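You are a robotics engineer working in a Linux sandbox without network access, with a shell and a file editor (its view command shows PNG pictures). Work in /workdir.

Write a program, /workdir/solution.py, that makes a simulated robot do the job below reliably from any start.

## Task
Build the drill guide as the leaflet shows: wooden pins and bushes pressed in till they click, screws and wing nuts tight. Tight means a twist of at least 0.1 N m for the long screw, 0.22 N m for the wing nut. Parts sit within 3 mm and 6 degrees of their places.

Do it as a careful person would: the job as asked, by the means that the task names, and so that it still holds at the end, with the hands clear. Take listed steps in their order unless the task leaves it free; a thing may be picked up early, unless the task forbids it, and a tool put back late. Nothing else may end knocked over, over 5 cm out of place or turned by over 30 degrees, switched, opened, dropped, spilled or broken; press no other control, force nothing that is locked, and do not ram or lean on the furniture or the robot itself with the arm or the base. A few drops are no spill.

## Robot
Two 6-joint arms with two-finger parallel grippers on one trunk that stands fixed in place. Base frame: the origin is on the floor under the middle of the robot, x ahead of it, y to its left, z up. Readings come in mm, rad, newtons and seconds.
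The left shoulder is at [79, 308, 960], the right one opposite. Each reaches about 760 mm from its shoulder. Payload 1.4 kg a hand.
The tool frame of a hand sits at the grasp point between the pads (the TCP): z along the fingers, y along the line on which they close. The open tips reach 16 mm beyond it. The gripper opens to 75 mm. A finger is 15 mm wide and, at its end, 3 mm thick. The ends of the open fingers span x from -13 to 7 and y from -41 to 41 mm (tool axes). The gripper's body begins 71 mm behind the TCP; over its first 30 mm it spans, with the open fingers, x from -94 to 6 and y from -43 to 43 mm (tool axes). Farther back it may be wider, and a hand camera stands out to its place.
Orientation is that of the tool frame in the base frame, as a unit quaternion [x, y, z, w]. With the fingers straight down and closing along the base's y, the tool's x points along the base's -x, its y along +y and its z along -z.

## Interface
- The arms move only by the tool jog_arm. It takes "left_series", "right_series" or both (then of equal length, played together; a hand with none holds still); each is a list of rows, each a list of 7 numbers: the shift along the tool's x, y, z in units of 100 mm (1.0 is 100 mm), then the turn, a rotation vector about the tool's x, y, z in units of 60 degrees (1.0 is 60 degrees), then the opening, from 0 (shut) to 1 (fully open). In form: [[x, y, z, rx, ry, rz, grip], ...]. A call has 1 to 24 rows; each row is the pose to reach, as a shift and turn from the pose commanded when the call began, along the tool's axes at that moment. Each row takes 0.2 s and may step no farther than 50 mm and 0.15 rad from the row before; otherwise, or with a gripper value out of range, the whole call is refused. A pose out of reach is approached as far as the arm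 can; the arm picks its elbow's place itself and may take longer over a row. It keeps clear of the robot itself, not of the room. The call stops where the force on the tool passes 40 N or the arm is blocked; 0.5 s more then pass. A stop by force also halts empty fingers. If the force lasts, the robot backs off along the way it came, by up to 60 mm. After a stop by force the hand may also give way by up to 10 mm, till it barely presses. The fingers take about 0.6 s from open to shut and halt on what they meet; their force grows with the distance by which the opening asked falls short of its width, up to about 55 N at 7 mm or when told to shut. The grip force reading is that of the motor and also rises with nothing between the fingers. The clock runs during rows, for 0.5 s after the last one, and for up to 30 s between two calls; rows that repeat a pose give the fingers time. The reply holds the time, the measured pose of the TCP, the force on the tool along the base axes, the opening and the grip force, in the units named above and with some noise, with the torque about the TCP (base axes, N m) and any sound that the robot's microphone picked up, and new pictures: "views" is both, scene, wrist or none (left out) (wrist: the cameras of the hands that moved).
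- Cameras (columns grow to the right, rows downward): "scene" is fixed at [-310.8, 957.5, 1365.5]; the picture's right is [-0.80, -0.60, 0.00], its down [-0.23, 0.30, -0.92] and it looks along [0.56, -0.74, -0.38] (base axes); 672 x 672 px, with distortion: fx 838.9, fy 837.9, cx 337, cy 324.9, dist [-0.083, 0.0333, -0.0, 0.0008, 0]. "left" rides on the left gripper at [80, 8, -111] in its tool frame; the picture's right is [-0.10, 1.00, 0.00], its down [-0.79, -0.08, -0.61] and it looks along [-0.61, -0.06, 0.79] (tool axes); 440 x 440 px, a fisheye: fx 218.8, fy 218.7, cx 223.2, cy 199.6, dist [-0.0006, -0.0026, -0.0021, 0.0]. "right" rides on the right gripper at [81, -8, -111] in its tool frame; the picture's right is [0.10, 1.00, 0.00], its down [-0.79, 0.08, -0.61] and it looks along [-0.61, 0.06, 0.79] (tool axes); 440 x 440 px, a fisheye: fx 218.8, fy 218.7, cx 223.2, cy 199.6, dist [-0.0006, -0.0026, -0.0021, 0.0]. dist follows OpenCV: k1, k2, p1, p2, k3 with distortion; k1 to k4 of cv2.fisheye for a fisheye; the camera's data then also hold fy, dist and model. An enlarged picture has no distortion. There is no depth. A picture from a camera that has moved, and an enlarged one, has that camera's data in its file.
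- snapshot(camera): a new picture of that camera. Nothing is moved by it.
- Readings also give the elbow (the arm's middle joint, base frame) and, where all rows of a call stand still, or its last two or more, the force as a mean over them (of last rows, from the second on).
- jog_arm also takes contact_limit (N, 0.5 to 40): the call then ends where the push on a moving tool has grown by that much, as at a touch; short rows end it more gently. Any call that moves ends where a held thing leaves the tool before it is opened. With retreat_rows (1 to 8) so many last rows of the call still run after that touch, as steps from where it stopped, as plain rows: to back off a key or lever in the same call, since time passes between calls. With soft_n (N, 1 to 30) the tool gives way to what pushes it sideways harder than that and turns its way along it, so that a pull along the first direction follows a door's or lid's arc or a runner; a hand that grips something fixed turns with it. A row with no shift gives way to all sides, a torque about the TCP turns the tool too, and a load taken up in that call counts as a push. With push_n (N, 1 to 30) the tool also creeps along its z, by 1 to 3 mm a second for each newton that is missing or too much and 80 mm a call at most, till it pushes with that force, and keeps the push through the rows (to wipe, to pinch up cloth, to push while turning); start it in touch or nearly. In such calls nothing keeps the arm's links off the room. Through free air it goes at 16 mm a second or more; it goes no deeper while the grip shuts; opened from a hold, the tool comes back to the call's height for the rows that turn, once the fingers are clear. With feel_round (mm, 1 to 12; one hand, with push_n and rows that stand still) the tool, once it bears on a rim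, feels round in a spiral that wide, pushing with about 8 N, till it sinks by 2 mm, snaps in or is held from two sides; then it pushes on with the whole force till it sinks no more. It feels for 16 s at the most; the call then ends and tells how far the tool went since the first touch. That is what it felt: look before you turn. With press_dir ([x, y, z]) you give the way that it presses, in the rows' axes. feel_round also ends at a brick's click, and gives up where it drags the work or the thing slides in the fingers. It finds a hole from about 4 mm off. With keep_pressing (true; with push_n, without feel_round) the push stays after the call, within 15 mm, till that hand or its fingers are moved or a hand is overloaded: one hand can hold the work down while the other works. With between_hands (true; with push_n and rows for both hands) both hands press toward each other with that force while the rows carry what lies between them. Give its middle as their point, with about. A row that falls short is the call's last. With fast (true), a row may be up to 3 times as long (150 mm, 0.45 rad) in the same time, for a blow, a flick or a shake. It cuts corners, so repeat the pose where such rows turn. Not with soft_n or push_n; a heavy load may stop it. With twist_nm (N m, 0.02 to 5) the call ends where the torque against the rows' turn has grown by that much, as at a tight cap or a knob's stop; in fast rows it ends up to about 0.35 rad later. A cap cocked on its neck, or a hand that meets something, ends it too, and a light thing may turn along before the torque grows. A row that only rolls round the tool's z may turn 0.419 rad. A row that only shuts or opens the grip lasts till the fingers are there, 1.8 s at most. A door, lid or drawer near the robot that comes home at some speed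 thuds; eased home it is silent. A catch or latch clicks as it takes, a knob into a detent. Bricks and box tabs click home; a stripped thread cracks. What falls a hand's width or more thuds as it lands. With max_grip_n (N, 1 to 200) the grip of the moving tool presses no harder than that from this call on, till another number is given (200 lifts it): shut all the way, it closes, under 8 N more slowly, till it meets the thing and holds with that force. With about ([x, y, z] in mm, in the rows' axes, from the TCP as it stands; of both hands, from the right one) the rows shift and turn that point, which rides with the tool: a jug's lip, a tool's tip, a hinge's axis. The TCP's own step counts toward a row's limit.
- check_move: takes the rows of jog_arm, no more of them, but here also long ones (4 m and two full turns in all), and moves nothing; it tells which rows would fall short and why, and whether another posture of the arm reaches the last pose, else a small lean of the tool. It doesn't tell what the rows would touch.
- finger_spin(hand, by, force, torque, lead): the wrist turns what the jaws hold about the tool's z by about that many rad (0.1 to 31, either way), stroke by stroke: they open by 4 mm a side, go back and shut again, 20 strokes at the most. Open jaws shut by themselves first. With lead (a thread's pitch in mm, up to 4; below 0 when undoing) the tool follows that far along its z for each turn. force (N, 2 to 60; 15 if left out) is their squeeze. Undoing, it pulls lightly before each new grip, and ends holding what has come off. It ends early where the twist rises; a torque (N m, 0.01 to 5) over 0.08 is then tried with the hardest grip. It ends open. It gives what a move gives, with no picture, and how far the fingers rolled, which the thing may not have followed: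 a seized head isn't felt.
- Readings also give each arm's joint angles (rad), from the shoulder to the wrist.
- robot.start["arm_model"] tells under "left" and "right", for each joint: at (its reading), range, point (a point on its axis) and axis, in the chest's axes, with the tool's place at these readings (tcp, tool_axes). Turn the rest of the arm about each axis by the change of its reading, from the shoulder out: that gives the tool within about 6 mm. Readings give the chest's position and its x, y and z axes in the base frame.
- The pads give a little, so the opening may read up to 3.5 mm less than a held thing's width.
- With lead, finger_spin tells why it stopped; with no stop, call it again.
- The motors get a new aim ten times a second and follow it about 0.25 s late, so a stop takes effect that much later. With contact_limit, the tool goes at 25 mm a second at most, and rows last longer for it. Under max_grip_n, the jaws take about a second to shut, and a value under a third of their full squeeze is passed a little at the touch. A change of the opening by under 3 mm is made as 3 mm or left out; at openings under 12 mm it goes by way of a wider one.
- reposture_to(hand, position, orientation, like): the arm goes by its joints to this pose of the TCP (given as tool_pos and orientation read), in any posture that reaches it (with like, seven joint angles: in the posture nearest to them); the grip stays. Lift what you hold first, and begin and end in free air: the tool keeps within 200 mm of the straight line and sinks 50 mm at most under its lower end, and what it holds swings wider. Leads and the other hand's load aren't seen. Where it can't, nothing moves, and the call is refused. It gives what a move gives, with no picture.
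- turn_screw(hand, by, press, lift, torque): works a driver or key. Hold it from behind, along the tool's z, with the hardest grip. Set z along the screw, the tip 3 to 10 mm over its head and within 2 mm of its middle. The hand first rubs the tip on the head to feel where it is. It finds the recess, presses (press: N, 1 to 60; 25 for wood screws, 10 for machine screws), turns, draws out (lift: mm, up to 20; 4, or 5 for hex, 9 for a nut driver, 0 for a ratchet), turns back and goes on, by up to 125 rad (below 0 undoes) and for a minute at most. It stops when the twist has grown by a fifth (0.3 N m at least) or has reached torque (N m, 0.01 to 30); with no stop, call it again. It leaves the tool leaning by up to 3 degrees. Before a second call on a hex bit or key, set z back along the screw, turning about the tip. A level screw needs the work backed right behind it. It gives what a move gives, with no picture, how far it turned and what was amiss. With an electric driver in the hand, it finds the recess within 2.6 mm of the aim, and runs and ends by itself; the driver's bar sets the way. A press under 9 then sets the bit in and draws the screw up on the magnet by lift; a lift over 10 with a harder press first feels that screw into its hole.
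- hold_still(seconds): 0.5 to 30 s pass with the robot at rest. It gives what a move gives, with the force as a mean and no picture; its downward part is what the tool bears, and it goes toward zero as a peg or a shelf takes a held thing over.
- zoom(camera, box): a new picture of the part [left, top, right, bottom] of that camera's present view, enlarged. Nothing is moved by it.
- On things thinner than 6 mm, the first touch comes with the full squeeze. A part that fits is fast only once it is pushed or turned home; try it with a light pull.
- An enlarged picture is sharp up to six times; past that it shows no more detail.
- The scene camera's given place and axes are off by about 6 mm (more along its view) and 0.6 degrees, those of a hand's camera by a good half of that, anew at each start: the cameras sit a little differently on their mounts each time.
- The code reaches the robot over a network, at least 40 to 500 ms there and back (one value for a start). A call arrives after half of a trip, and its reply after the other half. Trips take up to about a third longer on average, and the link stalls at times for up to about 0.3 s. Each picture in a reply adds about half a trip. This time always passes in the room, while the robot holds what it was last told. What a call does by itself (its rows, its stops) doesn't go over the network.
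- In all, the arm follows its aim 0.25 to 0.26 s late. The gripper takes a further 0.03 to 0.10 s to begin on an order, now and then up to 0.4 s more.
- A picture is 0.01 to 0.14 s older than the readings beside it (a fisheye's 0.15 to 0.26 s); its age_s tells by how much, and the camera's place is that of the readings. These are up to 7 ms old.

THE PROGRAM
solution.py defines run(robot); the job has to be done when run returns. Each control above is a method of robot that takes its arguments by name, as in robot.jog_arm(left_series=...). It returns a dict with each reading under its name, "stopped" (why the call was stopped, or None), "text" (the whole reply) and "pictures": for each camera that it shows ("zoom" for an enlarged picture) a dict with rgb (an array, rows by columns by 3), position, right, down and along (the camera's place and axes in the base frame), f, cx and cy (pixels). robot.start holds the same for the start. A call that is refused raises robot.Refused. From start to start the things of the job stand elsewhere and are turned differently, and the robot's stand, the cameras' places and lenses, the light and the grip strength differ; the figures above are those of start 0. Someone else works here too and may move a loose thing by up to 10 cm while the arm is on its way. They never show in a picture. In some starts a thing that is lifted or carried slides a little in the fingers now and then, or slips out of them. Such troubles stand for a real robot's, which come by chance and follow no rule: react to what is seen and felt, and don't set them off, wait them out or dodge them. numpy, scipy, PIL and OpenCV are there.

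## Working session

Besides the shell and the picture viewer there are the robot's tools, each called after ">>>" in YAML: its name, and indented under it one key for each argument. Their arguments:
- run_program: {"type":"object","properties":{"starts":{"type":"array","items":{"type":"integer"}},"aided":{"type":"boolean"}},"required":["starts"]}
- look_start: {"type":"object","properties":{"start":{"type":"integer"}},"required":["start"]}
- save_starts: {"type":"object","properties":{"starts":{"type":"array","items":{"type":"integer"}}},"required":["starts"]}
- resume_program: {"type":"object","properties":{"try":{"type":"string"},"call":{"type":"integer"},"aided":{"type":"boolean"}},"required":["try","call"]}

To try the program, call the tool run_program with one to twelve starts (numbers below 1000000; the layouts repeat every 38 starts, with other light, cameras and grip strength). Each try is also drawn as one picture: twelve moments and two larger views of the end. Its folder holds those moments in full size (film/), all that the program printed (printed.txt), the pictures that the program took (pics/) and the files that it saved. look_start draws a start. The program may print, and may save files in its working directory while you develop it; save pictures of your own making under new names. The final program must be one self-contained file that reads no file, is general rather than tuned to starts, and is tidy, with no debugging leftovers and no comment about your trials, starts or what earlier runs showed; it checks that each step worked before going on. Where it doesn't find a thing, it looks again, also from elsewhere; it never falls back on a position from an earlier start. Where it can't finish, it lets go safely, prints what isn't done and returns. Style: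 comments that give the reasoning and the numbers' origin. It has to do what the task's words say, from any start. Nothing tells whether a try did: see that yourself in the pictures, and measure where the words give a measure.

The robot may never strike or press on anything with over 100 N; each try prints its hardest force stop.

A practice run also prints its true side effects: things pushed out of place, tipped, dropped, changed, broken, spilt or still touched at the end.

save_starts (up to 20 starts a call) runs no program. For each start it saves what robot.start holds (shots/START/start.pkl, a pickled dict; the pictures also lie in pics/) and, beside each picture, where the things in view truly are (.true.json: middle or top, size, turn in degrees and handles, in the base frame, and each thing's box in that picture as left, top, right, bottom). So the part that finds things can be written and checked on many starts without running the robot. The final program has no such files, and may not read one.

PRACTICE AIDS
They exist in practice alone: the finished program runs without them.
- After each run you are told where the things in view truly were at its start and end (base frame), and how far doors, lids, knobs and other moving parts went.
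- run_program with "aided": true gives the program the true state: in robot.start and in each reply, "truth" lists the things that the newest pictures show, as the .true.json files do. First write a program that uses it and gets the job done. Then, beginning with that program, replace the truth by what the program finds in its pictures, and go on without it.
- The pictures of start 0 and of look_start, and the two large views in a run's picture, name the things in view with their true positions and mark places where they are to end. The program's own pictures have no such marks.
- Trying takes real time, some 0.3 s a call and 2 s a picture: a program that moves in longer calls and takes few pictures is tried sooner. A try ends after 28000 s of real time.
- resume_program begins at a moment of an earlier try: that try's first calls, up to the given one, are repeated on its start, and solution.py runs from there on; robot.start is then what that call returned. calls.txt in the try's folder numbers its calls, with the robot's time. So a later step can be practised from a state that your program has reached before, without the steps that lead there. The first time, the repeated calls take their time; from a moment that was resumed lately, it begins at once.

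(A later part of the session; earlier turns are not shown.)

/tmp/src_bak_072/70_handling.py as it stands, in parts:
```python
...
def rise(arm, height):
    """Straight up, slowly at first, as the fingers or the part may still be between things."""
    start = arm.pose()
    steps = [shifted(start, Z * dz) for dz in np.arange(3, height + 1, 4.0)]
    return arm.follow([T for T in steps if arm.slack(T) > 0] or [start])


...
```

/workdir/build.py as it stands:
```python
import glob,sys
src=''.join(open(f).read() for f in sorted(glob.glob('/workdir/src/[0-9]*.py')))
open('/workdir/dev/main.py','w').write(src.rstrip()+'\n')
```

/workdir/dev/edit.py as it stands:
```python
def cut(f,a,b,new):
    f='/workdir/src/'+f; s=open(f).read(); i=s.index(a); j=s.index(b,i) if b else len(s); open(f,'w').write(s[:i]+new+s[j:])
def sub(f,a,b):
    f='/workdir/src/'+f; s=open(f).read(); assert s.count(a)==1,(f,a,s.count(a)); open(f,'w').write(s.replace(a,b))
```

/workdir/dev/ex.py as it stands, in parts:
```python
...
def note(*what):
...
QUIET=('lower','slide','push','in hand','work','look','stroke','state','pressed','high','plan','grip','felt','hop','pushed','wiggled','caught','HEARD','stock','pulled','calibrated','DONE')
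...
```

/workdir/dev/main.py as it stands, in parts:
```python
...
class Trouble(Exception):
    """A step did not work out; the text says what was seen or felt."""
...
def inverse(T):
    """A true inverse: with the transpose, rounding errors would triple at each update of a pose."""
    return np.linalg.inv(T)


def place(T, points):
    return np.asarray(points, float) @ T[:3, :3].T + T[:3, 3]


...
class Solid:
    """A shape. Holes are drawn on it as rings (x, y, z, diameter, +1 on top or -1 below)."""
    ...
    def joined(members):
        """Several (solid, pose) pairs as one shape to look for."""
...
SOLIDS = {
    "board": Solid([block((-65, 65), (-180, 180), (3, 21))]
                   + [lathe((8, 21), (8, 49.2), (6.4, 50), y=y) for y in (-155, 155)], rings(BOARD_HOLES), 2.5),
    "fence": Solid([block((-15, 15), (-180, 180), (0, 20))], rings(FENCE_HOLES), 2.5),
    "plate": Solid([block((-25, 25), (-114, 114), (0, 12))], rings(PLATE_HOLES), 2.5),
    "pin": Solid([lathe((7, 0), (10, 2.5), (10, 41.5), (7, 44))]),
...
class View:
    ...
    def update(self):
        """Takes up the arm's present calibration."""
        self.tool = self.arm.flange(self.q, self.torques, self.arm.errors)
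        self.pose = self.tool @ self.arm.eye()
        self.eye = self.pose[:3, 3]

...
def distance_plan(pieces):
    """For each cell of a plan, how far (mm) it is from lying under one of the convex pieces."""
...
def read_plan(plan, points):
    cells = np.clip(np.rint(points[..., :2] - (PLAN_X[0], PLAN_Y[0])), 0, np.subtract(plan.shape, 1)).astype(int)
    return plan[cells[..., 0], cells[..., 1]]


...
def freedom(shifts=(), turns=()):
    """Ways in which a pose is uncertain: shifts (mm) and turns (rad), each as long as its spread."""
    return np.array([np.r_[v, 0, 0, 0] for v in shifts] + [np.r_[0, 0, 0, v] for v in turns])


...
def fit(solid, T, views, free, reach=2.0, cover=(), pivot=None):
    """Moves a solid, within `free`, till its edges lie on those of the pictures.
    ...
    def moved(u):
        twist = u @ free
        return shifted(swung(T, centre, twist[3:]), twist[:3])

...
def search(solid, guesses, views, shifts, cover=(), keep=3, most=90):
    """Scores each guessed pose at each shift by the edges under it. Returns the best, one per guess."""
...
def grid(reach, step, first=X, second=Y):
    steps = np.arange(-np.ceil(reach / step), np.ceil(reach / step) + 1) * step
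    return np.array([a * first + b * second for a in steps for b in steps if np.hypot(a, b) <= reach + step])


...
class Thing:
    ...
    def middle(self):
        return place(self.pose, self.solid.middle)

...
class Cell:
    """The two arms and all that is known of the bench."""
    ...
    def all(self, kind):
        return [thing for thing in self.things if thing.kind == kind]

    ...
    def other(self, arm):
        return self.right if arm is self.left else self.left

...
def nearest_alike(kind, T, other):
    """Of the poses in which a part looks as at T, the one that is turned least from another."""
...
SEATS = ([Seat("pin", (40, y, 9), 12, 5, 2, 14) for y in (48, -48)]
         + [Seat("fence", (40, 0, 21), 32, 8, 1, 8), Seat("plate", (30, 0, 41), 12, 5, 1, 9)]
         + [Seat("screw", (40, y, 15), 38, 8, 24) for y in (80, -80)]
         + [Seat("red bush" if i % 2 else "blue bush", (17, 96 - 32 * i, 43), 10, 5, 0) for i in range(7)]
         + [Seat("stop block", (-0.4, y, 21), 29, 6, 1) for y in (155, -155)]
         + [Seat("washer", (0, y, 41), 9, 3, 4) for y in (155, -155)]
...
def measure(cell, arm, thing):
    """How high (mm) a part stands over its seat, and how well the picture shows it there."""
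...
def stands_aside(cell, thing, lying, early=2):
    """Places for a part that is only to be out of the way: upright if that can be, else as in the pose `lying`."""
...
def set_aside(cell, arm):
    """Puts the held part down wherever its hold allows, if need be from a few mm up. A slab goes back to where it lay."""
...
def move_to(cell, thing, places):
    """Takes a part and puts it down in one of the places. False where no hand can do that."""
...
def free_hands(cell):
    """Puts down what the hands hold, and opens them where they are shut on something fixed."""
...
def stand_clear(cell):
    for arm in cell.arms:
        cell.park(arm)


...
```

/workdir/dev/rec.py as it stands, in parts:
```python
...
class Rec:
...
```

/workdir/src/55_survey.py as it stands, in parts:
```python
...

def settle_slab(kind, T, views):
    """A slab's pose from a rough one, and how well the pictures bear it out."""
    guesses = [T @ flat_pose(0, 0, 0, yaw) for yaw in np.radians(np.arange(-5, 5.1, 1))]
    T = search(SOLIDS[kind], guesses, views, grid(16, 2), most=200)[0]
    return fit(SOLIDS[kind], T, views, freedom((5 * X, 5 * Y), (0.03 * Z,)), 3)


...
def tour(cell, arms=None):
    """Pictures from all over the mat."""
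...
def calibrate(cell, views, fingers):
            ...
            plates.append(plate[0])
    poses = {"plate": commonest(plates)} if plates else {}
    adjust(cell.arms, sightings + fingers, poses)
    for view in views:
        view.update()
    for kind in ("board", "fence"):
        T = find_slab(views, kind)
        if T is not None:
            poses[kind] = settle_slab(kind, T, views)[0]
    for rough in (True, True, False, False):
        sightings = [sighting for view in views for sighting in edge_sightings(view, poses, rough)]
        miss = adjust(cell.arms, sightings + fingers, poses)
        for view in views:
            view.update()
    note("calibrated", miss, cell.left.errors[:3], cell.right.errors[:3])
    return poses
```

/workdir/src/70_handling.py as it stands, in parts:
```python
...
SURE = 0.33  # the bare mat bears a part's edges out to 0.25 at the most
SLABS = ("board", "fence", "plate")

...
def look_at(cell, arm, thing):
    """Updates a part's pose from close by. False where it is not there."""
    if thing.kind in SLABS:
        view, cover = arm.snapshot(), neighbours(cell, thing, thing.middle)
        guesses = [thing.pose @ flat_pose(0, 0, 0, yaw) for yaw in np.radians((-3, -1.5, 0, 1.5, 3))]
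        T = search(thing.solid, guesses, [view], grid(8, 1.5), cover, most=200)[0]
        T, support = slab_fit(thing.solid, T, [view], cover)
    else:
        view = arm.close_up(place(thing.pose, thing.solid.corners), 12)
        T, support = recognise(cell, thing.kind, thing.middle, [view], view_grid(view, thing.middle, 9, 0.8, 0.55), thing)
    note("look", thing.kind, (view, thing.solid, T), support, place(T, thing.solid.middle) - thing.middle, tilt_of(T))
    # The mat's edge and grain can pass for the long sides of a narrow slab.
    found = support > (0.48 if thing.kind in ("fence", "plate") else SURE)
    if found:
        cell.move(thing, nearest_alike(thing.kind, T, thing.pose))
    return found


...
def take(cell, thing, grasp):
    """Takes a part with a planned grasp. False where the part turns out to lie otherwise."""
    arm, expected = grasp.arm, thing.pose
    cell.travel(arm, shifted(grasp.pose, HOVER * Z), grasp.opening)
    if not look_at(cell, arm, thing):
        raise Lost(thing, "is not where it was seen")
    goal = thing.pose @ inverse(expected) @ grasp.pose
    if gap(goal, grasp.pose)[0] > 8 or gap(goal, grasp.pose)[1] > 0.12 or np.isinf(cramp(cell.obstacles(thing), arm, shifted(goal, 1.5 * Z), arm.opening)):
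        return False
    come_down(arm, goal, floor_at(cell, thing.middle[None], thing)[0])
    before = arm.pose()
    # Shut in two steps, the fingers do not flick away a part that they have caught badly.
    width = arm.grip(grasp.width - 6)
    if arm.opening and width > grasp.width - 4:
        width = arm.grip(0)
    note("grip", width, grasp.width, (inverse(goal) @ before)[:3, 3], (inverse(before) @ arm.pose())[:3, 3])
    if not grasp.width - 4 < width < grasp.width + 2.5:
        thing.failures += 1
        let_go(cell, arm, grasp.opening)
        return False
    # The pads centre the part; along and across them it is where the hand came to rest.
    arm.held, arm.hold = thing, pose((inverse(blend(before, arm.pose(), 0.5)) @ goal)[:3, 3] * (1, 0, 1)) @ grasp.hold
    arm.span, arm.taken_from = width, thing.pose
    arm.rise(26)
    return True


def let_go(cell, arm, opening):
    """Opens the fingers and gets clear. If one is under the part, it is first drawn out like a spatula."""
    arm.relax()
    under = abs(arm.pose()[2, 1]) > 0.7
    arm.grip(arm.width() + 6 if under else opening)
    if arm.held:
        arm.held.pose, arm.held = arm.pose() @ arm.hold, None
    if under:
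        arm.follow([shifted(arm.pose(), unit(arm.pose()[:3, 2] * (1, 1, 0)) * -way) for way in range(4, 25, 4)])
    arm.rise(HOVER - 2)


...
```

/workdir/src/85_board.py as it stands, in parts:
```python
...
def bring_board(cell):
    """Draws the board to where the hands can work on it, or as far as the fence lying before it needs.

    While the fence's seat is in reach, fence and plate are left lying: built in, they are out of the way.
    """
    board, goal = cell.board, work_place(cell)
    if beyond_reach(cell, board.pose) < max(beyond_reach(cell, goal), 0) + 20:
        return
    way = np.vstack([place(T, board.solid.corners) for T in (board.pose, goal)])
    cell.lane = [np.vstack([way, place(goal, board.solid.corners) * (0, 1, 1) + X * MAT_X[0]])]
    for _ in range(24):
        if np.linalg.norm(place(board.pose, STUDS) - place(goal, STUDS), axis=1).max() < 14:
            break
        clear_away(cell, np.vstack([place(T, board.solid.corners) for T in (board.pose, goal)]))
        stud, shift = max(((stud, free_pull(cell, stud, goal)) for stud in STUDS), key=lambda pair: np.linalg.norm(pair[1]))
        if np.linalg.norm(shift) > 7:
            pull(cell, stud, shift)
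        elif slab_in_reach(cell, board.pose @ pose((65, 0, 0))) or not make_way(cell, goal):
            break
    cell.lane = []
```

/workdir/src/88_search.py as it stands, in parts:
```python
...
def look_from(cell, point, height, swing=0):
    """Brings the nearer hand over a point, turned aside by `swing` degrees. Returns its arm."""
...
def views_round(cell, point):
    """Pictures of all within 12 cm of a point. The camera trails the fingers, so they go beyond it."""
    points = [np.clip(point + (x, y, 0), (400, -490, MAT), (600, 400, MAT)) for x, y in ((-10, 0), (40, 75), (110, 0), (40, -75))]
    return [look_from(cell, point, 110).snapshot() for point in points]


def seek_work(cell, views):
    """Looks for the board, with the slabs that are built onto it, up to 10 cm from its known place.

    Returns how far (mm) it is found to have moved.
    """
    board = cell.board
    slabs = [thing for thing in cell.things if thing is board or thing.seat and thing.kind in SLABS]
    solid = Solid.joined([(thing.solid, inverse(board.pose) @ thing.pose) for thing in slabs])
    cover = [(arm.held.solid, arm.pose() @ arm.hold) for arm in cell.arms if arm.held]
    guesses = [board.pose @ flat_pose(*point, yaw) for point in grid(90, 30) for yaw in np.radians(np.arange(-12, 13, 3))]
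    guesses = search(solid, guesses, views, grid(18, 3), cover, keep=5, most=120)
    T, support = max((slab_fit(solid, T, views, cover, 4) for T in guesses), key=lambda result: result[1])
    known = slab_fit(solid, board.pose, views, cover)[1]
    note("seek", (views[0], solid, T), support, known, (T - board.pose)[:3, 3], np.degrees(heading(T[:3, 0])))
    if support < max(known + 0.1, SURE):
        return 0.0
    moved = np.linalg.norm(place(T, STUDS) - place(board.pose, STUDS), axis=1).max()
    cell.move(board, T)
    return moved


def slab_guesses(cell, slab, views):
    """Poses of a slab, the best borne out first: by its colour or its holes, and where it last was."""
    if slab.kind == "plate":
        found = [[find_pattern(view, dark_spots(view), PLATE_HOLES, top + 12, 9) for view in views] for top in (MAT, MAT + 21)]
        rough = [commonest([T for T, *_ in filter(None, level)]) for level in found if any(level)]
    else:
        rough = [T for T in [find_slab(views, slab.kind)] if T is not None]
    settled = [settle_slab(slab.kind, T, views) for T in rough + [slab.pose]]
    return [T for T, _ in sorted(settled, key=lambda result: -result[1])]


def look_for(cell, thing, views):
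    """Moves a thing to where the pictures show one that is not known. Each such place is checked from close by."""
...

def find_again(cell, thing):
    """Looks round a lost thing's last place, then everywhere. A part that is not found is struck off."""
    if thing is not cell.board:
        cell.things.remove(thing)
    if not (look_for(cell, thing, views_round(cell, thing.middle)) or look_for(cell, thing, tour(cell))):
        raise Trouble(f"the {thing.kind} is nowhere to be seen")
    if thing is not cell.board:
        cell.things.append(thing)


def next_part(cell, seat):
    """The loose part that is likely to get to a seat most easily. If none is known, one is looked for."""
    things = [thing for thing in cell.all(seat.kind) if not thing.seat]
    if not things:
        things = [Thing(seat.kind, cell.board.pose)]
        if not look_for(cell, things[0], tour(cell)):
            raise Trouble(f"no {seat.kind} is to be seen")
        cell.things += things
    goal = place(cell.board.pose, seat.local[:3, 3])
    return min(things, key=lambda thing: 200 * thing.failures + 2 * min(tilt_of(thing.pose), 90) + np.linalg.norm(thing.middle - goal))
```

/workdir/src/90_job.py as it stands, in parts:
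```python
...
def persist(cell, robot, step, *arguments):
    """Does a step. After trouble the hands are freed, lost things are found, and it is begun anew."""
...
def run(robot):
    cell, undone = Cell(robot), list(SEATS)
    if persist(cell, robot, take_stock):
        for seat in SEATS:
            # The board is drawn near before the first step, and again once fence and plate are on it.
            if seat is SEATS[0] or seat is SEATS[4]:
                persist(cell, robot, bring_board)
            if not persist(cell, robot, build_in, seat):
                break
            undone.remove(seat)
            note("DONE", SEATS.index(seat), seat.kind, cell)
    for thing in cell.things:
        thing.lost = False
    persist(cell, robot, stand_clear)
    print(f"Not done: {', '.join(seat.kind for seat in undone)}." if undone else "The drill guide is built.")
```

View /tmp/m.png

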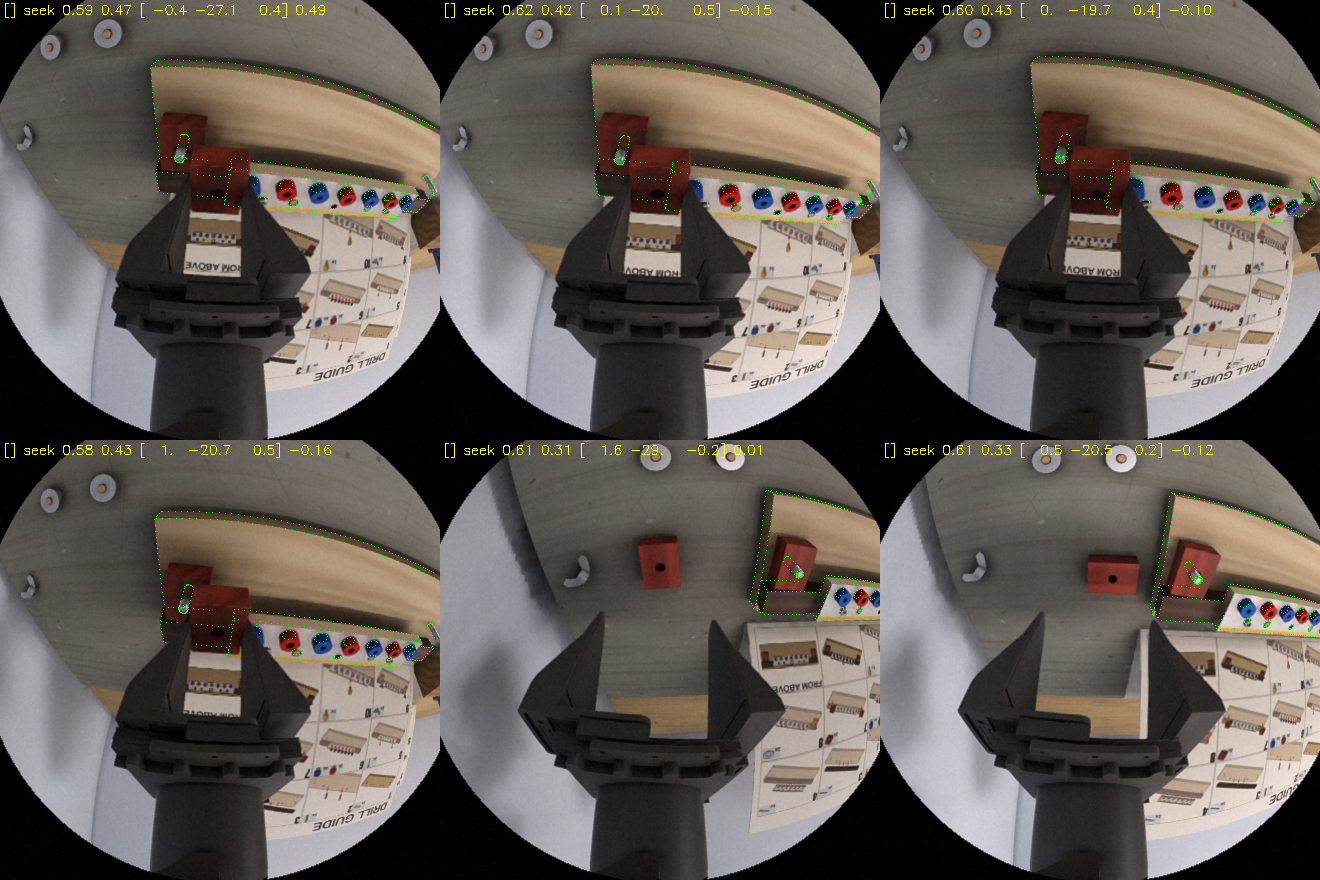

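```bash
cd /workdir && cat > /tmp/e3.py <<'EOF'
import sys; sys.path.insert(0,'/workdir/dev')
from edit import *
cut('88_search.py','def seek_work','    cover = [(arm.held','''def work_shape(cell):
    """The board with the slabs that are built onto it, as one shape."""
    slabs = [thing for thing in cell.things if thing is cell.board or thing.seat and thing.kind in SLABS]
    return Solid.joined([(thing.solid, inverse(cell.board.pose) @ thing.pose) for thing in slabs])


def seek_work(cell, views):
    """Looks for the board up to 10 cm from its known place. Returns how far (mm) it is found to have moved."""
    board, solid = cell.board, work_shape(cell)
''')
sub('88_search.py','max(known + 0.1, SURE)','max(known + 0.1, SURE_SLAB)')
sub('88_search.py','''    settled = [settle_slab(slab.kind, T, views) for T in rough + [slab.pose]]
''','''    settled = [settle_slab(work_shape(cell) if slab is cell.board else slab.solid, T, views) for T in rough + [slab.pose]]
''')
cut('88_search.py','def find_again','def next_part','''def fallen_in(cell, thing):
    """Whether a part that was lost over an empty seat of its kind is in that seat."""
    for seat in SEATS:
        home = cell.board.pose @ seat.local
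        empty = all(other.seat is not seat for other in cell.things)
        if seat.kind == thing.kind and empty and np.hypot(*(thing.middle - home[:3, 3])[:2]) < 20:
            thing.seat = seat
            if measure(cell, look_from(cell, thing.middle, 45), thing)[1] > SURE_SLAB:
                thing.lost = False
                return True
            thing.seat = None
    return False


def find_again(cell, thing):
    """Looks round a lost thing's last place, then everywhere. A part that is not found is struck off."""
    views = views_round(cell, thing.middle)
    if read_plan(distance_plan(cell.board.pieces), thing.middle) < 40:  # it may be the board that has moved
        seek_work(cell, views)
    if fallen_in(cell, thing):
        return
    if thing is not cell.board:
        cell.things.remove(thing)
    if not (look_for(cell, thing, views) or look_for(cell, thing, tour(cell))):
        raise Trouble(f"the {thing.kind} is nowhere to be seen")
    if thing is not cell.board:
        cell.things.append(thing)


''')
sub('55_survey.py','def settle_slab(kind, T, views):','def settle_slab(solid, T, views):')
sub('55_survey.py','T = search(SOLIDS[kind], guesses, views, grid(16, 2)','T = search(solid, guesses, views, grid(16, 2)')
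sub('55_survey.py','return fit(SOLIDS[kind], T, views, freedom((5 * X','return fit(solid, T, views, freedom((5 * X')
sub('55_survey.py','settle_slab(kind, T, views)[0]','settle_slab(SOLIDS[kind], T, views)[0]')
sub('70_handling.py','''SLABS = (''','''SURE_SLAB = 0.48  # the mat's edge and grain can pass for the long sides of a slab
SLABS = (''')
sub('70_handling.py','''    # The mat's edge and grain can pass for the long sides of a narrow slab.
    found = support > (0.48 if''','''    found = support > (SURE_SLAB if''')
sub('90_job.py','''        if arm.held:
            set_aside(cell, arm)
''','''        if arm.held:
            arm.rise(32)  # it may be in a hole or over a stud
            set_aside(cell, arm)
''')
sub('90_job.py','''        thing.failures += 1
        raise Trouble(f"the {seat.kind} is not home")
''','''        thing.failures += 1
        if seat.kind == "stop block" and thing.failures > 1 and height > 10:  # it hangs on the fence: it is set in anew
            thing.seat, thing.failures = None, 0
        raise Trouble(f"the {seat.kind} is not home")
''')
sub('85_board.py','''            break
    cell.lane = []
''','''            break
''')
sub('90_job.py','''                persist(cell, robot, bring_board)
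''','''                persist(cell, robot, bring_board)
                cell.lane = []
''')
EOF
python /tmp/e3.py; python build.py; grep -n "rise(\|\.opening = " src/*.py; cat src/65_grasps.py | sed -n 1,201p
```

```text
src/30_arm.py:244:    def rise(self, height):
src/30_arm.py:266:        self.opening = float(np.clip(opening, 0, 75))
src/50_cell.py:185:            arm.rise(8)
src/50_cell.py:186:        arm.opening = opening
src/70_handling.py:96:    arm.rise(26)
src/70_handling.py:109:    arm.rise(HOVER - 2)
src/75_seating.py:182:        self.arm.rise(12)
src/78_turning.py:46:    arm.opening = 20
src/78_turning.py:75:    arm.rise(20)
src/78_turning.py:122:    arm.rise(26)
src/90_job.py:78:            arm.rise(32)  # it may be in a hole or over a stud
# ======================================================================================
# Choosing grasps
# ======================================================================================

# Where the pads take a part: the height on its axis, the axis along which they close, the
# width there, and how much worse that is than the first choice. A grip from end to end
# cannot set a part upright; it serves to fetch one that lies awkwardly. A washer that lies
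# flat on the mat gets only the very ends of the pads.
BUSH_GRIPS = [(19, Y, 18, 0), (16, Y, 18, 0.2), (4.5, Y, 12, 1), (10.5, Z, 21, 3)]
GRIPS = {
    "pin": [(36, Y, 10, 0), (22, Y, 10, 1), (22, Z, 44, 3)],
    "blue bush": BUSH_GRIPS, "red bush": BUSH_GRIPS,
    "index pin": [(31, Y, 20, 0), (16, Y, 12, 2), (20.5, Z, 41, 4)],
    "screw": [(26, Y, 6, 0), (20, Y, 6, 0.4), (39.5, Y, 11, 3), (21, Z, 42, 4)],
    "wing nut": [(16.5, Y, 38.4, 0), (5.75, Z, 11.5, 0)],
    "washer": [(1, Y, 24, 0), (2.8, Y, 24, 3)],
    "stop block": [(13, Y, 36, 0), (13, X, 49, 0.3)],
    "fence": [(12, X, 30, 0)], "plate": [(7.5, X, 50, 0)],
}
# Where on the pads (x and z of the tool), and how much worse: low parts get only a corner.
PADS = [(0, 10, 0), (0, 12.5, 0.3), (3, 13.5, 0.6), (-2.5, 13.5, 0.6), (4.3, 15, 1.2), (-3.5, 15, 1.2)]
LEANS = np.r_[-39:-27:3, -27:42:6, 42:57:3, 57, 63]
SKEWS = (-35, -18, 18, 35)  # degrees, for a part that no hand gets at squarely
SPINS = np.array([flat_pose(0, 0, 0, angle) for angle in np.radians(np.arange(0, 360, 15))])


def lean_of(T):
    return np.degrees(np.arctan2(-T[..., 2, 0], -T[..., 2, 2]))


def strain(arm, T):
    """How awkward tool poses (a stack) are; infinite where they are out of reach.

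    At a lean of 15 degrees the fingertips are straight under the wrist, which suits pushing
    and turning. Near a joint's limit or a straight elbow the arm settles less exactly.
    """
    slack = arm.slack(T)
    cost = ((lean_of(T) - 15) / 30) ** 2 + np.minimum((T[..., 2, 1] / 0.3) ** 2, 3) + 3 * np.maximum(1 - slack / 0.45, 0) ** 2
    return np.where(np.minimum(slack, arm.slack(pose(25 * Z) @ T)) > 0.04, cost, np.inf)


def fine_strain(arm, T):
    """As strain, for finding a hole: past 28 degrees of lean the camera sees its rim nearly edge on."""
    return 1.5 * strain(arm, T) + np.maximum(lean_of(T) - 28, 0) ** 2 / 40


def turning_strain(arm, T):
    """As fine_strain, for a hand that goes on to turn what it holds clockwise, by half a turn if it can."""
    later = [T.copy() for _ in range(4)]
    for i, turned in enumerate(later):
        turned[..., :3, :3] = turn(-Z * (i + 1) * np.pi / 4) @ T[..., :3, :3]
    return fine_strain(arm, T) + 2.5 * np.logical_or.accumulate([arm.slack(turned) < 0.08 for turned in later]).sum(0)


def ease(arm, points, measure=strain):
    """The least strain with which an arm gets its fingertips to each point."""
    tools = np.array([pose(axes=hand_axes(yaw, lean)) for yaw in range(-90, 91, 30) for lean in range(5, 56, 10)])
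    tools = np.tile(tools, (len(points), 1, 1, 1))
    tools[..., :3, 3] = points[:, None] + 25 * Z
    return np.minimum(measure(arm, tools).min(1), 50)


def cramp(obstacles, arm, T, opening):
    """How tight it is round a hand that comes down to T. Its tips may get close to what is below."""
    if obstacles.around(arm, T, opening) < 0.2:
        return np.inf
    room = min(obstacles.around(arm, shifted(T, height * Z), opening) for height in (3, 20))
    return 3 * max(1 - room / 3, 0) ** 2 if room > 0.2 else np.inf


def flips(kind, T):
    """The poses in which a part looks the same as at T, spins of round parts aside."""
    axes = {"stop block": (X, Y, Z), "fence": (Z,), "wing nut": (Z,), "pin": (Y,), "washer": (Y,)}.get(kind, ())
    return [T] + [T @ swung(np.eye(4), SOLIDS[kind].middle, np.pi * axis) for axis in axes]


def nearest_alike(kind, T, other):
    """Of the poses in which a part looks as at T, the one that is turned least from another."""
    if kind not in ROUND:
        return min(flips(kind, T), key=lambda A: gap(A, other)[1])
    T = max(flips(kind, T), key=lambda A: A[:3, 2] @ other[:3, 2])
    mix = T[:3, :2].T @ other[:3, :2]
    return T @ flat_pose(0, 0, 0, np.arctan2(mix[1, 0] - mix[0, 1], mix[0, 0] + mix[1, 1]))


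class Places:
    """The poses in which a part may be put down, each with how much worse it is than the best."""

    def __init__(self, cell, thing, poses, costs=0.0, early=0.0, measure=strain, later=lambda i: 0.0):
        """early: the hand may let go that much (mm) before the part is down.

        later: a further cost of the i-th pose that is too slow to be worked out for all of them.
        """
        self.poses, self.costs, self.later = np.array(poses), np.broadcast_to(costs, len(poses)), functools.cache(later)
        self.obstacles, self.early, self.strain = cell.obstacles(thing), early, measure
        self.beside = Obstacles([other for other in cell.things if other is not thing and other.kind not in SLABS], False)

    def bounds(self, arm, hold):
        """What each costs with this hold at the least, before the room round the hand is looked at."""
        return self.strain(arm, self.tools(hold)) + self.costs

    def tools(self, hold):
        return pose(Z * self.early) @ self.poses @ inverse(hold)

    def best(self, arm, hold, opening):
        """The cost and the pose of the best one for this hold, or infinity and None."""
        tools, best = self.tools(hold), (np.inf, None)
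        order = np.nonzero(lowest_of_hand(tools, 0) > MAT - 2)[0]
        costs = np.full(len(tools), np.inf)
        costs[order] = self.strain(arm, tools[order]) + self.costs[order]
        order = np.argsort(costs)[:min(np.isfinite(costs).sum(), 300)]
        order = (i for i in order[self.obstacles.under_body(tools[order])] if np.isfinite(self.later(i)))
        for i in itertools.islice(order, 20):
            if costs[i] >= best[0]:
                break
            T = tools[i]
            # The fingers may take a part up to 6 mm deeper than planned; their heels then come down on its neighbours.
            snug = self.beside.clearance(place(shifted(T, -6 * Z), finger_points(opening)), enough=2)
            cost = costs[i] + self.later(i) + cramp(self.obstacles, arm, T, opening) + min(2 - snug, 6)
            best = (cost, self.poses[i]) if cost < best[0] else best
        return best


class Grasp:
    """An arm, the pose of its tool and its opening, and the part's pose in the shut fingers."""

    def __init__(self, arm, T, opening, width, hold, cost):
        self.arm, self.pose, self.opening, self.width, self.hold, self.cost = arm, T, opening, width, hold, cost


def closing_frames(kind, T, axis):
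    """The part's like poses whose closing axis is near enough to level, each with that axis."""
    frames = flips(kind, T)
    if kind in ROUND and 15 < tilt_of(T) < 165:  # it is the same at any roll
        frames = [A @ flat_pose(0, 0, 0, np.arctan(A[2, 1] / (A[2, 0] + 1e-9))) for A in frames]
    if kind in ROUND and axis is Y:
        pairs = [(A @ spin, 1) for A in frames for spin in SPINS]
    else:
        pairs = itertools.product(frames, (1, -1))
    return [(A, sign * A[:3, :3] @ axis) for A, sign in pairs if abs(A[2, :3] @ axis) < 0.55]


def candidates(thing, skews):
    """All grasps of a part: tool poses, the part's poses once gripped, widths and costs.

    A skew is an angle by which the closing fingers turn the part on the mat.
    """
    rows = []
    leant = [(pose(axes=turn(-Y * np.radians(lean))) @ pose((-x, 0, -z)), cost) for lean in LEANS for x, z, cost in PADS]
    for (height, axis, width, cost), skew in itertools.product(GRIPS[thing.kind], skews):
        aligned = swung(thing.pose, place(thing.pose, Z * height), Z * np.radians(skew))
        for A, closing in closing_frames(thing.kind, aligned, axis):
            risk, above = abs(skew) / 8, np.eye(4)
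            if thing.kind == "wing nut" and axis is Z:
                above = pose(-5 * Z)  # between the wings there is no room for a finger
            elif thing.kind == "wing nut" and tilt_of(A) > 45:
                # One wing lies on the floor. At half the nut's roll a finger gets there, but it may well roll on.
                closing, risk = unit(closing * (1, 1, 0.5)), risk + 10
            across = unit(np.cross(closing, -Z))
            upright = pose(place(A, Z * height), np.c_[across, closing, np.cross(across, closing)]) @ above
            rows += [(upright @ offset, A, width, cost + worse + risk) for offset, worse in leant]
    return map(np.array, zip(*rows))


def lowest_of_hand(tools, widths, drop=0.0):
    """The height of the hand's lowest point for each tool pose. Its body may hang `drop` over an edge."""
    fingers = (tools[:, 2, :3] @ np.vstack(SHUT).T).min(1) - abs(tools[:, 2, 1]) * widths / 2
    body = (tools[:, 2, :3] @ np.vstack(HAND_PIECES + CAMERA_PIECES).T).min(1) - 5
    return tools[:, 2, 3] + np.minimum(fingers, body + drop)


def choose_grasp(cell, thing, places, skews=(0,)):
    """The best grasp with which a part can be both taken and put in one of the places, or None."""
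    obstacles, itself = cell.obstacles(thing), Obstacles([thing], fixed=False)
    alone = Obstacles([Thing(thing.kind, np.eye(4))], fixed=False)
    tools, parts, widths, costs = candidates(thing, skews)
    floor = floor_at(cell, thing.middle[None], thing)[0]
    costs = np.where((lowest_of_hand(tools, widths, floor - TABLE) > floor) & obstacles.under_body(tools), costs, np.inf)
    # After failures, a changing preference for some heading keeps the same grasp from being tried for ever.
    costs = costs + min(thing.failures, 2) * (1 + tools[:, :2, :2].sum(2) @ circle(0.7, 0, count=5)[2 * thing.failures % 5, :2])
    priors = np.array([costs + strain(arm, tools) for arm in cell.arms])
    best, least, placing = None, np.inf, {}
    for side, i in zip(*np.unravel_index(np.argsort(priors, None), priors.shape)):
        if priors[side, i] >= least:
            break
        arm, T, width, hold = cell.arms[side], tools[i], widths[i], inverse(tools[i]) @ parts[i]
        key = (side, *np.rint(hold[:3] * (20, 20, 20, 1)).flat)
        if key not in placing and alone.clearance(place(inverse(hold), finger_points(width + 1.5))) < 0.3:
            placing[key] = np.inf
        for extra, worse in ((10, 0), (6, 0.5), (22, 0.5), (34, 1)):
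            cost, opening = priors[side, i] + worse, min(width + extra, 75)
            if cost + placing.get(key, 0) < least and itself.clearance(place(T, finger_points(opening))) > 2.4:
                cost += cramp(obstacles, arm, T, opening)
                if cost < least and key not in placing:
                    placing[key] = places.best(arm, hold, width + 6)[0]
                if cost + placing.get(key, 0) < least:
                    least = cost + placing[key]
                    best = Grasp(arm, T, opening, width, hold, least)
    return best
```

```bash
cd /workdir && cat > /tmp/e4.py <<'EOF'
import sys; sys.path.insert(0,'/workdir/dev')
from edit import *
cut('88_search.py','def fallen_in','def find_again','''def fallen_in(cell, thing):
    """Whether a part that was lost over the seat that is to be filled next is in that seat."""
    for seat in [seat for seat in SEATS if all(other.seat is not seat for other in cell.things)][:1]:
        home, last = cell.board.pose @ seat.local, thing.pose
        if seat.kind == thing.kind and np.hypot(*(thing.middle - home[:3, 3])[:2]) < 20:
            thing.seat, thing.pose = seat, nearest_alike(thing.kind, home, last)
            thing.lost = measure(cell, look_from(cell, thing.middle, 45), thing)[1] < SURE_SLAB
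            if not thing.lost:
                return True
            thing.seat, thing.pose = None, last
    return False


''')
EOF
python /tmp/e4.py; python build.py
cat >> dev/ex.py <<'EOF'

class Enough(BaseException): pass
def trial(robot,seats=range(20),cap=4300,tries=5,before=None,quiet=QUIET):
    """the job, or some of its seats; a seat that fails is skipped; ends at a simulated time"""
    import traceback
    r=Rec(robot); STATE.update(r=r,quiet=quiet+('seek',),lean=True); main.print=lambda *a:None
    cell=Cell(r)
    def keep_on(step,*args):
        for _ in range(tries):
            if r.time>cap: raise Enough
            try:
                free_hands(cell)
                for t in [t for t in cell.things if t.lost]: find_again(cell,t)
                step(cell,*args); return True
            except (Trouble,r.Refused) as e: note('TROUBLE',e)
            except Exception: note('BUG',traceback.format_exc()[-700:])
        return False
    try:
        keep_on(take_stock)
        for i in seats:
            if i in (0,4) or (i>4 and 4 not in seats and i==min(k for k in seats if k>4)): keep_on(bring_board); cell.lane=[]
            if i==0 and before: keep_on(before)
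            if keep_on(build_in,SEATS[i]): note('DONE',i,SEATS[i].kind,cell)
            else:
                note('FAILED',i,SEATS[i].kind)
                if i<4: break
    except Enough: note('CAP')
    try:
        for t in cell.things: t.lost=False
        free_hands(cell); stand_clear(cell)
    finally: note('END','t=%.0f cpu=%.0f'%(r.time,time.process_time()))
def start_number():
    import re
    m=re.search(r'start(\d+)',os.getcwd()); return int(m.group(1)) if m else -1
def washer_flat(cell):
    t=cell.all('washer')[0]
    if t.middle[2]>748: note('washer to mat',move_to(cell,t,stands_aside(cell,t,t.pose)),t.middle)
EOF
cat > solution.py <<'EOF'
import sys; sys.path.insert(0,'/workdir/dev')
from ex import *
def run(robot):
    s=start_number(); print('start',s,os.getcwd())
    trial(robot,before=washer_flat if s in (1,7,11) else None)
EOF
(OMP_NUM_THREADS=1 python dev/dry.py full 1 13 2>&1 | grep -v "plan " | tail -60) & (OMP_NUM_THREADS=1 python dev/dry.py b 3 6 7 8 9 10 11 12 15 19 > /tmp/dryb.txt 2>&1); wait; grep -E "START|OK|TROUBLE|Error" /tmp/dryb.txt
```

```text
START 1 feet [163. 301. 964.] excess 2 goal [ 565. -110.] -4
  board [ 570. -112.] excess 2 1s
    move pin [525. 288. 764.] 0 -> [532. -12. 785.] 0 l
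  board [ 570. -112.] excess 2 8s
    stroke 165.0
    stroke 165.0
    move blue bush [329. 162. 753.] 0 -> [440. -27. 752.] 0 l
    move blue bush [335. 220. 753.] 0 -> [440. -52. 752.] 0 l
    move blue bush [337. 305. 753.] 0 -> [440.  -2. 752.] 0 l
    move stop block [ 363. -304.  752.] 0 -> [ 415. -152.  752.] 0 r
    move stop block [ 356. -367.  752.] 0 -> [ 415. -152.  752.] 0 r
    move wing nut [ 582. -380.  750.] 92 -> [440. -27. 755.] 28 r
    stroke 187.5
    move wing nut [ 577. -490.  750.] 88 -> [440. -77. 755.] 28 r
    stroke 187.5
  OK 125s
START 13 feet [-37. 201. 957.] excess 205 goal [ 395. -135.] 40
    move stop block [ 405. -361.  752.] 0 -> [ 390. -402.  752.] 0 r
    move blue bush [341.  53. 753.] 0 -> [465.  98. 752.] 0 l
    pull 155.0 [-18.  -2.   0.] l 40 slack 0.45 -> [ 561. -114.] 3
    pull -155.0 [-18.  -2.   0.] r 40 slack 0.36 -> [ 552. -116.] 0
    move plate [ 385. -112.  748.] 0 -> [ 340. -135.  748.] 0 r
    move fence [ 455. -112.  752.] 0 -> [ 398. -135.  752.] 0 l
    pull 155.0 [-48.  -6.   0.] l 35 slack 0.40 -> [ 528. -120.] 9
    pull -155.0 [-54.  -6.   0.] r 35 slack 0.33 -> [ 501. -124.] -1
    pull 155.0 [-9. -1.  0.] l 25 slack 0.41 -> [ 496. -125.] 0
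    move plate [ 340. -135.  748.] 0 -> [ 457. -125.  769.] 0 l
    move fence [ 398. -135.  752.] 0 -> [ 330. -135.  752.] 0 r
    pull -155.0 [-50.  -5.   0.] r 25 slack 0.46 -> [ 471. -132.] -9
    pull 155.0 [-67.  -1.   0.] l 25 slack 0.46 -> [ 437. -134.] 4
    pull -155.0 [-21.  -0.   0.] r 15 slack 0.45 -> [ 427. -134.] 0
  board [ 427. -134.] excess 68 3s
    pull 155.0 [-32.  -1.   0.] l 15 slack 0.60 -> [ 410. -134.] 6
    pull -155.0 [-31.  -2.   0.] r 15 slack 0.55 -> [ 395. -135.] 0
  board [ 395. -135.] excess 40 11s
    stroke 135.0
    stroke 165.0
    move blue bush [432. 241. 753.] 40 -> [440.  98. 752.] 0 l
    move stop block [ 390. -402.  752.] 0 -> [365.  98. 752.] 0 r
    move stop block [ 536. -474.  752.] 0 -> [ 390. -402.  752.] 0 r
    move wing nut [ 358. -500.  749.] 92 -> [ 415. -377.  750.] 90 r
    move wing nut [ 415. -377.  750.] 90 -> [415.  98. 755.] 28 r
    stroke 187.5
    move wing nut [ 457. -523.  749.] 90 -> [ 440. -502.  755.] 28 r
    stroke 187.5
  OK 47s
FileNotFoundError: [Errno 2] No such file or directory: '/workdir/runs/014_start3/found3.pk'
```

```bash
cd /workdir && ls runs/014_start*/found3.pk | sed 's/.*start//; s/\/.*//' | tr '\n' ' '; L=$(ls runs/014_start*/found3.pk | sed 's/.*start//; s/\/.*//' | grep -vx "1\|13" | tr '\n' ' '); set -- $L; h=$(( $# / 2 )); (OMP_NUM_THREADS=1 python dev/dry.py b ${@:1:$h} > /tmp/d1.txt 2>&1 &  OMP_NUM_THREADS=1 python dev/dry.py b ${@:$((h+1))} > /tmp/d2.txt 2>&1; wait); grep -hE "START|OK|TROUBLE|Error" /tmp/d1.txt /tmp/d2.txt | cut -c1-100; cp -r src /tmp/src_bak_073
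```

```text
0 1 13 14 17 18 19 2 4 5 6 7 START 0 feet [ 64. 303. 960.] excess 96 goal [ 460. -115.] -2
  OK 2s
START 14 feet [  0. 303. 960.] excess 147 goal [ 405. -105.] 0
  OK 3s
START 17 feet [119. 253. 963.] excess 57 goal [ 500. -110.] -0
  OK 2s
START 18 feet [ 15. 202. 961.] excess 145 goal [ 405. -120.] -2
  OK 3s
START 19 feet [149. 201. 960.] excess 29 goal [ 540. -120.] -0
  OK 2s
START 2 feet [-35. 350. 959.] excess 188 goal [ 395. -155.] 13
  OK 4s
START 4 feet [168. 248. 963.] excess 18 goal [ 550. -115.] -0
  OK 2s
START 5 feet [ 66. 201. 960.] excess 108 goal [ 455. -130.] -0
  OK 3s
START 6 feet [154. 295. 962.] excess 7 goal [ 560. -110.] -1
  OK 1s
START 7 feet [ 60. 349. 961.] excess 97 goal [ 475. -145.] -1
  OK 2s
```

>>> run_program:
  starts: [1,3,6,7,8,9,10,11,12,13,15,19]

```text
start 1: the simulator could not run this start; take another

start 3: the program crashed; ended at 1473 s after 623 calls; force stops 0; side effects: jig screw2 is still touched; picture: runs/073_start3/film.png
truly, at the start (base frame, mm): guide fence middle [449.0, -36.0, 752.0], turned 92.0 degrees; bush plate middle [385.0, -12.0, 748.0], turned -90.0 degrees; stop block middle [363.0, -418.0, 752.0], turned -135.0 degrees; wide washer middle [475.0, -262.0, 753.0], turned -90.0 degrees; stop block middle [408.0, -252.0, 752.0], turned -101.0 degrees; wide washer middle [475.0, -322.0, 753.0], turned -90.0 degrees; index pin middle [353.0, 220.0, 762.0], turned -94.0 degrees; blue drill bush middle [384.0, 445.0, 741.0], turned -77.0 degrees; red drill bush middle [447.0, 179.0, 752.0], turned 77.0 degrees; blue drill bush middle [352.0, 393.0, 752.0], turned -114.0 degrees; red drill bush middle [589.0, 236.0, 752.0], turned 49.0 degrees; blue drill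 bush middle [573.0, 387.0, 752.0], turned -48.0 degrees; red drill bush middle [332.0, 99.0, 752.0], turned -138.0 degrees; blue drill bush middle [366.0, 332.0, 752.0], turned -34.0 degrees; locating pin middle [525.0, 388.0, 764.0], turned -90.0 degrees; long screw middle [567.0, 272.0, 746.0], turned 174.0 degrees
truly, at the end (base frame, mm): guide fence middle [498.0, -13.0, 773.0], turned 90.0 degrees; bush plate middle [487.0, -13.0, 789.0], turned -90.0 degrees; stop block middle [363.0, -418.0, 752.0], turned -135.0 degrees; wide washer middle [475.0, -262.0, 753.0], turned -90.0 degrees; stop block middle [408.0, -252.0, 752.0], turned -101.0 degrees; wide washer middle [475.0, -322.0, 753.0], turned -90.0 degrees; index pin middle [353.0, 220.0, 762.0], turned -94.0 degrees; blue drill bush middle [384.0, 446.0, 741.0], turned -77.0 degrees; red drill bush middle [495.0, -401.0, 752.0], turned 23.0 degrees; blue drill bush middle [352.0, 393.0, 752.0], turned -114.0 degrees; red drill bush middle [589.0, 236.0, 752.0], turned 49.0 degrees; blue drill bush middle [573.0, 387.0, 752.0], turned -48.0 degrees; red drill bush middle [570.0, -250.0, 752.0], turned -125.0 degrees; blue drill bush middle [366.0, 332.0, 752.0], turned -34.0 degrees; locating pin middle [498.0, -61.0, 773.0], turned -164.0 degrees; long screw middle [567.0, 272.0, 746.0], turned 174.0 degrees
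block
[598] TROUBLE no free way for the right hand
[599] TROUBLE no free way for the right hand
[600] TROUBLE no free way for the right hand
[601] TROUBLE no free way for the right hand
[602] TROUBLE no free way for the right hand
[602] FAILED 15 washer
[603] TROUBLE no free way for the right hand
[604] TROUBLE no free way for the right hand
[605] TROUBLE no free way for the right hand
[606] TROUBLE no free way for the right hand
[607] TROUBLE no free way for the right hand
[607] FAILED 16 washer
[608] TROUBLE no free way for the right hand
[609] TROUBLE no free way for the right hand
[610] TROUBLE no free way for the right hand
[611] TROUBLE no free way for the right hand
[612] TROUBLE no free way for the right hand
[612] FAILED 17 wing nut
[613] TROUBLE no free way for the right hand
[614] TROUBLE no free way for the right hand
[615] TROUBLE no free way for the right hand
[616] TROUBLE no free way for the right hand
[617] TROUBLE no free way for the right hand
[617] FAILED 18 wing nut
[618] TROUBLE no free way for the right hand
[619] TROUBLE no free way for the right hand
[620] TROUBLE no free way for the right hand
[621] TROUBLE no free way for the right hand
[622] TROUBLE no free way for the right hand
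[622] FAILED 19 index pin
[623] END t=1473 cpu=321
Traceback (most recent call last):
  File "solution.py", line 5, in run
    trial(robot,before=washer_flat if s in (1,7,11) else None)
    ~~~~~^^^^^^^^^^^^^^^^^^^^^^^^^^^^^^^^^^^^^^^^^^^^^^^^^^^^^
  File "/workdir/dev/ex.py", line 105, in trial
    free_hands(cell); stand_clear(cell)
    ~~~~~~~~~~^^^^^^
  File "/workdir/dev/main.py", line 2742, in free_hands
    set_aside(cell, arm)
    ~~~~~~~~~^^^^^^^^^^^
  File "/workdir/dev/main.py", line 2335, in set_aside
    put_down(cell, arm, arm.taken_from if target is None else target, arm.width() + 10)
    ~~~~~~~~^^^^^^^^^^^^^^^^^^^^^^^^^^^^^^^^^^^^^^^^^^^^^^^^^^^^^^^^^^^^^^^^^^^^^^^^^^^
  File "/workdir/dev/main.py", line 1837, in put_down
    cell.travel(arm, shifted(target @ inverse(arm.hold), (10 + doubt) * Z))
    ~~~~~~~~~~~^^^^^^^^^^^^^^^^^^^^^^^^^^^^^^^^^^^^^^^^^^^^^^^^^^^^^^^^^^^^
  File "/workdir/dev/main.py", line 1085, in travel
    raise Trouble(f"no free way for the {arm.name} hand")
main.Trouble: no free way for the right hand

start 6: the simulator could not run this start; take another

start 7: the simulator could not run this start; take another

start 8: the simulator could not run this start; take another

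start 9: the simulator could not run this start; take another

start 10: the simulator could not run this start; take another

start 11: the simulator could not run this start; take another

start 12: the simulator could not run this start; take another

start 13: the simulator could not run this start; take another

start 15: the simulator could not run this start; take another

start 19: the simulator could not run this start; take another
```

```bash
cd /workdir; ls -d runs/073*; for d in runs/073*; do echo "$d: $(ls $d | wc -l) files; $(tail -n 1 $d/log.txt 2>/dev/null | cut -c1-120)"; done; df -h /workdir /tmp | tail -2; free -m; du -sh runs; ps aux --sort=-%cpu | head -5 | cut -c1-160
```

```text
runs/073_start1
runs/073_start10
runs/073_start11
runs/073_start12
runs/073_start13
runs/073_start15
runs/073_start19
runs/073_start3
runs/073_start6
runs/073_start7
runs/073_start8
runs/073_start9
runs/073_start1: 4 files; 81 zoom r
runs/073_start10: 4 files; 87 zoom r
runs/073_start11: 4 files; 85 zoom r
runs/073_start12: 4 files; 87 zoom r
runs/073_start13: 4 files; 84 zoom r
runs/073_start15: 4 files; 80 zoom r
runs/073_start19: 4 files; 74 zoom r
runs/073_start3: 89 files;   NOTE [623] END t=1473 cpu=321
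runs/073_start6: 4 files; 81 zoom r
runs/073_start7: 4 files; 88 zoom r
runs/073_start8: 4 files; 87 zoom r
runs/073_start9: 4 files; 88 zoom r
/dev/vda        252G  4.4G   77G   6% /
/dev/vda        252G  4.4G   77G   6% /
               total        used        free      shared  buff/cache   available
Mem:            3984         365        3639          13         207        3619
Swap:              0           0           0
2.8G	runs
USER       PID %CPU %MEM    VSZ   RSS TTY      STAT START   TIME COMMAND
root         1  0.2  0.3  67252 14924 ?        S<Ll Jan01   3:58 /process_api --firecracker-init --addr 0.0.0.0:2024 --max-ws-buffer-size 32768 --block-local-co
root     14750  0.1  0.0      0     0 ?        I    05:50   0:04 [kdamond.0]
root        51  0.0  0.0      0     0 ?        S    Jan01   0:47 [kswapd0]
```

```bash
cd /workdir && ls -la --time-style=full-iso runs/073_start1 runs/073_start10 | cut -c1-120; cat runs/073_start1/printed.txt | tail -5; for d in runs/073*; do stat -c '%y %n' $d/log.txt | cut -c12-19,36-; done; ls -la --time-style=full-iso runs/073_start3/*.pk | cut -c30-; dmesg 2>/dev/null | tail -8 | cut -c1-200; grep -n "calibrated\|stock\|DONE" runs/073_start3/log.txt | cut -c1-100; grep -o "t=[0-9]* cpu=[0-9]*" runs/073_start3/log.txt runs/072_start0/log.txt | head -12
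```

```text
runs/073_start1:
total 36
drwxr-xr-x   4 agent agent  4096 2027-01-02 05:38:59.429186839 +0000 .
drwxr-xr-x 106 agent agent  4096 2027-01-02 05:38:55.797186706 +0000 ..
drwxr-xr-x   2 agent agent  4096 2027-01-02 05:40:42.537190607 +0000 .link
-rw-r--r--   1 agent agent 10639 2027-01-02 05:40:42.581190609 +0000 log.txt
drwxr-xr-x   2 agent agent  4096 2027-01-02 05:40:42.517833852 +0000 pics
-rw-r--r--   1 agent agent    33 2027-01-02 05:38:59.429186839 +0000 printed.txt
-rw-r--r--   1 agent agent   193 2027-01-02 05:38:55.719833288 +0000 solution.py

runs/073_start10:
total 36
drwxr-xr-x   4 agent agent  4096 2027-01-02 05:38:43.849186269 +0000 .
drwxr-xr-x 106 agent agent  4096 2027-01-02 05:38:55.797186706 +0000 ..
drwxr-xr-x   2 agent agent  4096 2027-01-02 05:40:34.077190298 +0000 .link
-rw-r--r--   1 agent agent 11543 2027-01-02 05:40:34.109190299 +0000 log.txt
drwxr-xr-x   2 agent agent  4096 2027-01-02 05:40:34.066309796 +0000 pics
-rw-r--r--   1 agent agent    35 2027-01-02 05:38:43.849186269 +0000 printed.txt
-rw-r--r--   1 agent agent   193 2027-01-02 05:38:40.339862784 +0000 solution.py
start 1 /workdir/runs/073_start1
05:40:42 runs/073_start1/log.txt
05:40:34 runs/073_start10/log.txt
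05:40:15 runs/073_start11/log.txt
05:40:33 runs/073_start12/log.txt
05:40:15 runs/073_start13/log.txt
05:40:46 runs/073_start15/log.txt
05:40:38 runs/073_start19/log.txt
06:26:36 runs/073_start3/log.txt
05:40:19 runs/073_start6/log.txt
05:40:34 runs/073_start7/log.txt
05:40:36 runs/073_start8/log.txt
05:40:21 runs/073_start9/log.txt
780 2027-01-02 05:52:02.550938399 +0000 runs/073_start3/s-1.pk
820 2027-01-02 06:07:49.526065045 +0000 runs/073_start3/s0.pk
911 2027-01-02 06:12:29.918198092 +0000 runs/073_start3/s1.pk
162 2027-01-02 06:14:10.334472467 +0000 runs/073_start3/s2.pk
394 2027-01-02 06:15:47.195760393 +0000 runs/073_start3/s3.pk
87:  NOTE [86] calibrated 0.48 [  1.4 -97.4   0.1] [   9.4 -100.4   -2.6]
88:  NOTE [86] stock -1 [('plate', 385.0, -112.0, 748.0, 0), ('board', 570.0, -112.0, 768.0, 0), ('f
510:  NOTE [354] DONE 0 pin t=754 cpu=116
626:  NOTE [418] DONE 1 pin t=876 cpu=117
682:  NOTE [449] DONE 2 fence t=933 cpu=118
742:  NOTE [484] DONE 3 plate t=995 cpu=119
runs/073_start3/log.txt:t=192 cpu=102
runs/073_start3/log.txt:t=754 cpu=116
runs/073_start3/log.txt:t=876 cpu=117
runs/073_start3/log.txt:t=933 cpu=118
runs/073_start3/log.txt:t=995 cpu=119
runs/073_start3/log.txt:t=1473 cpu=321
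runs/072_start0/log.txt:t=171 cpu=77
runs/072_start0/log.txt:t=608 cpu=86
runs/072_start0/log.txt:t=708 cpu=90
runs/072_start0/log.txt:t=752 cpu=91
runs/072_start0/log.txt:t=792 cpu=91
runs/072_start0/log.txt:t=1548 cpu=155
```

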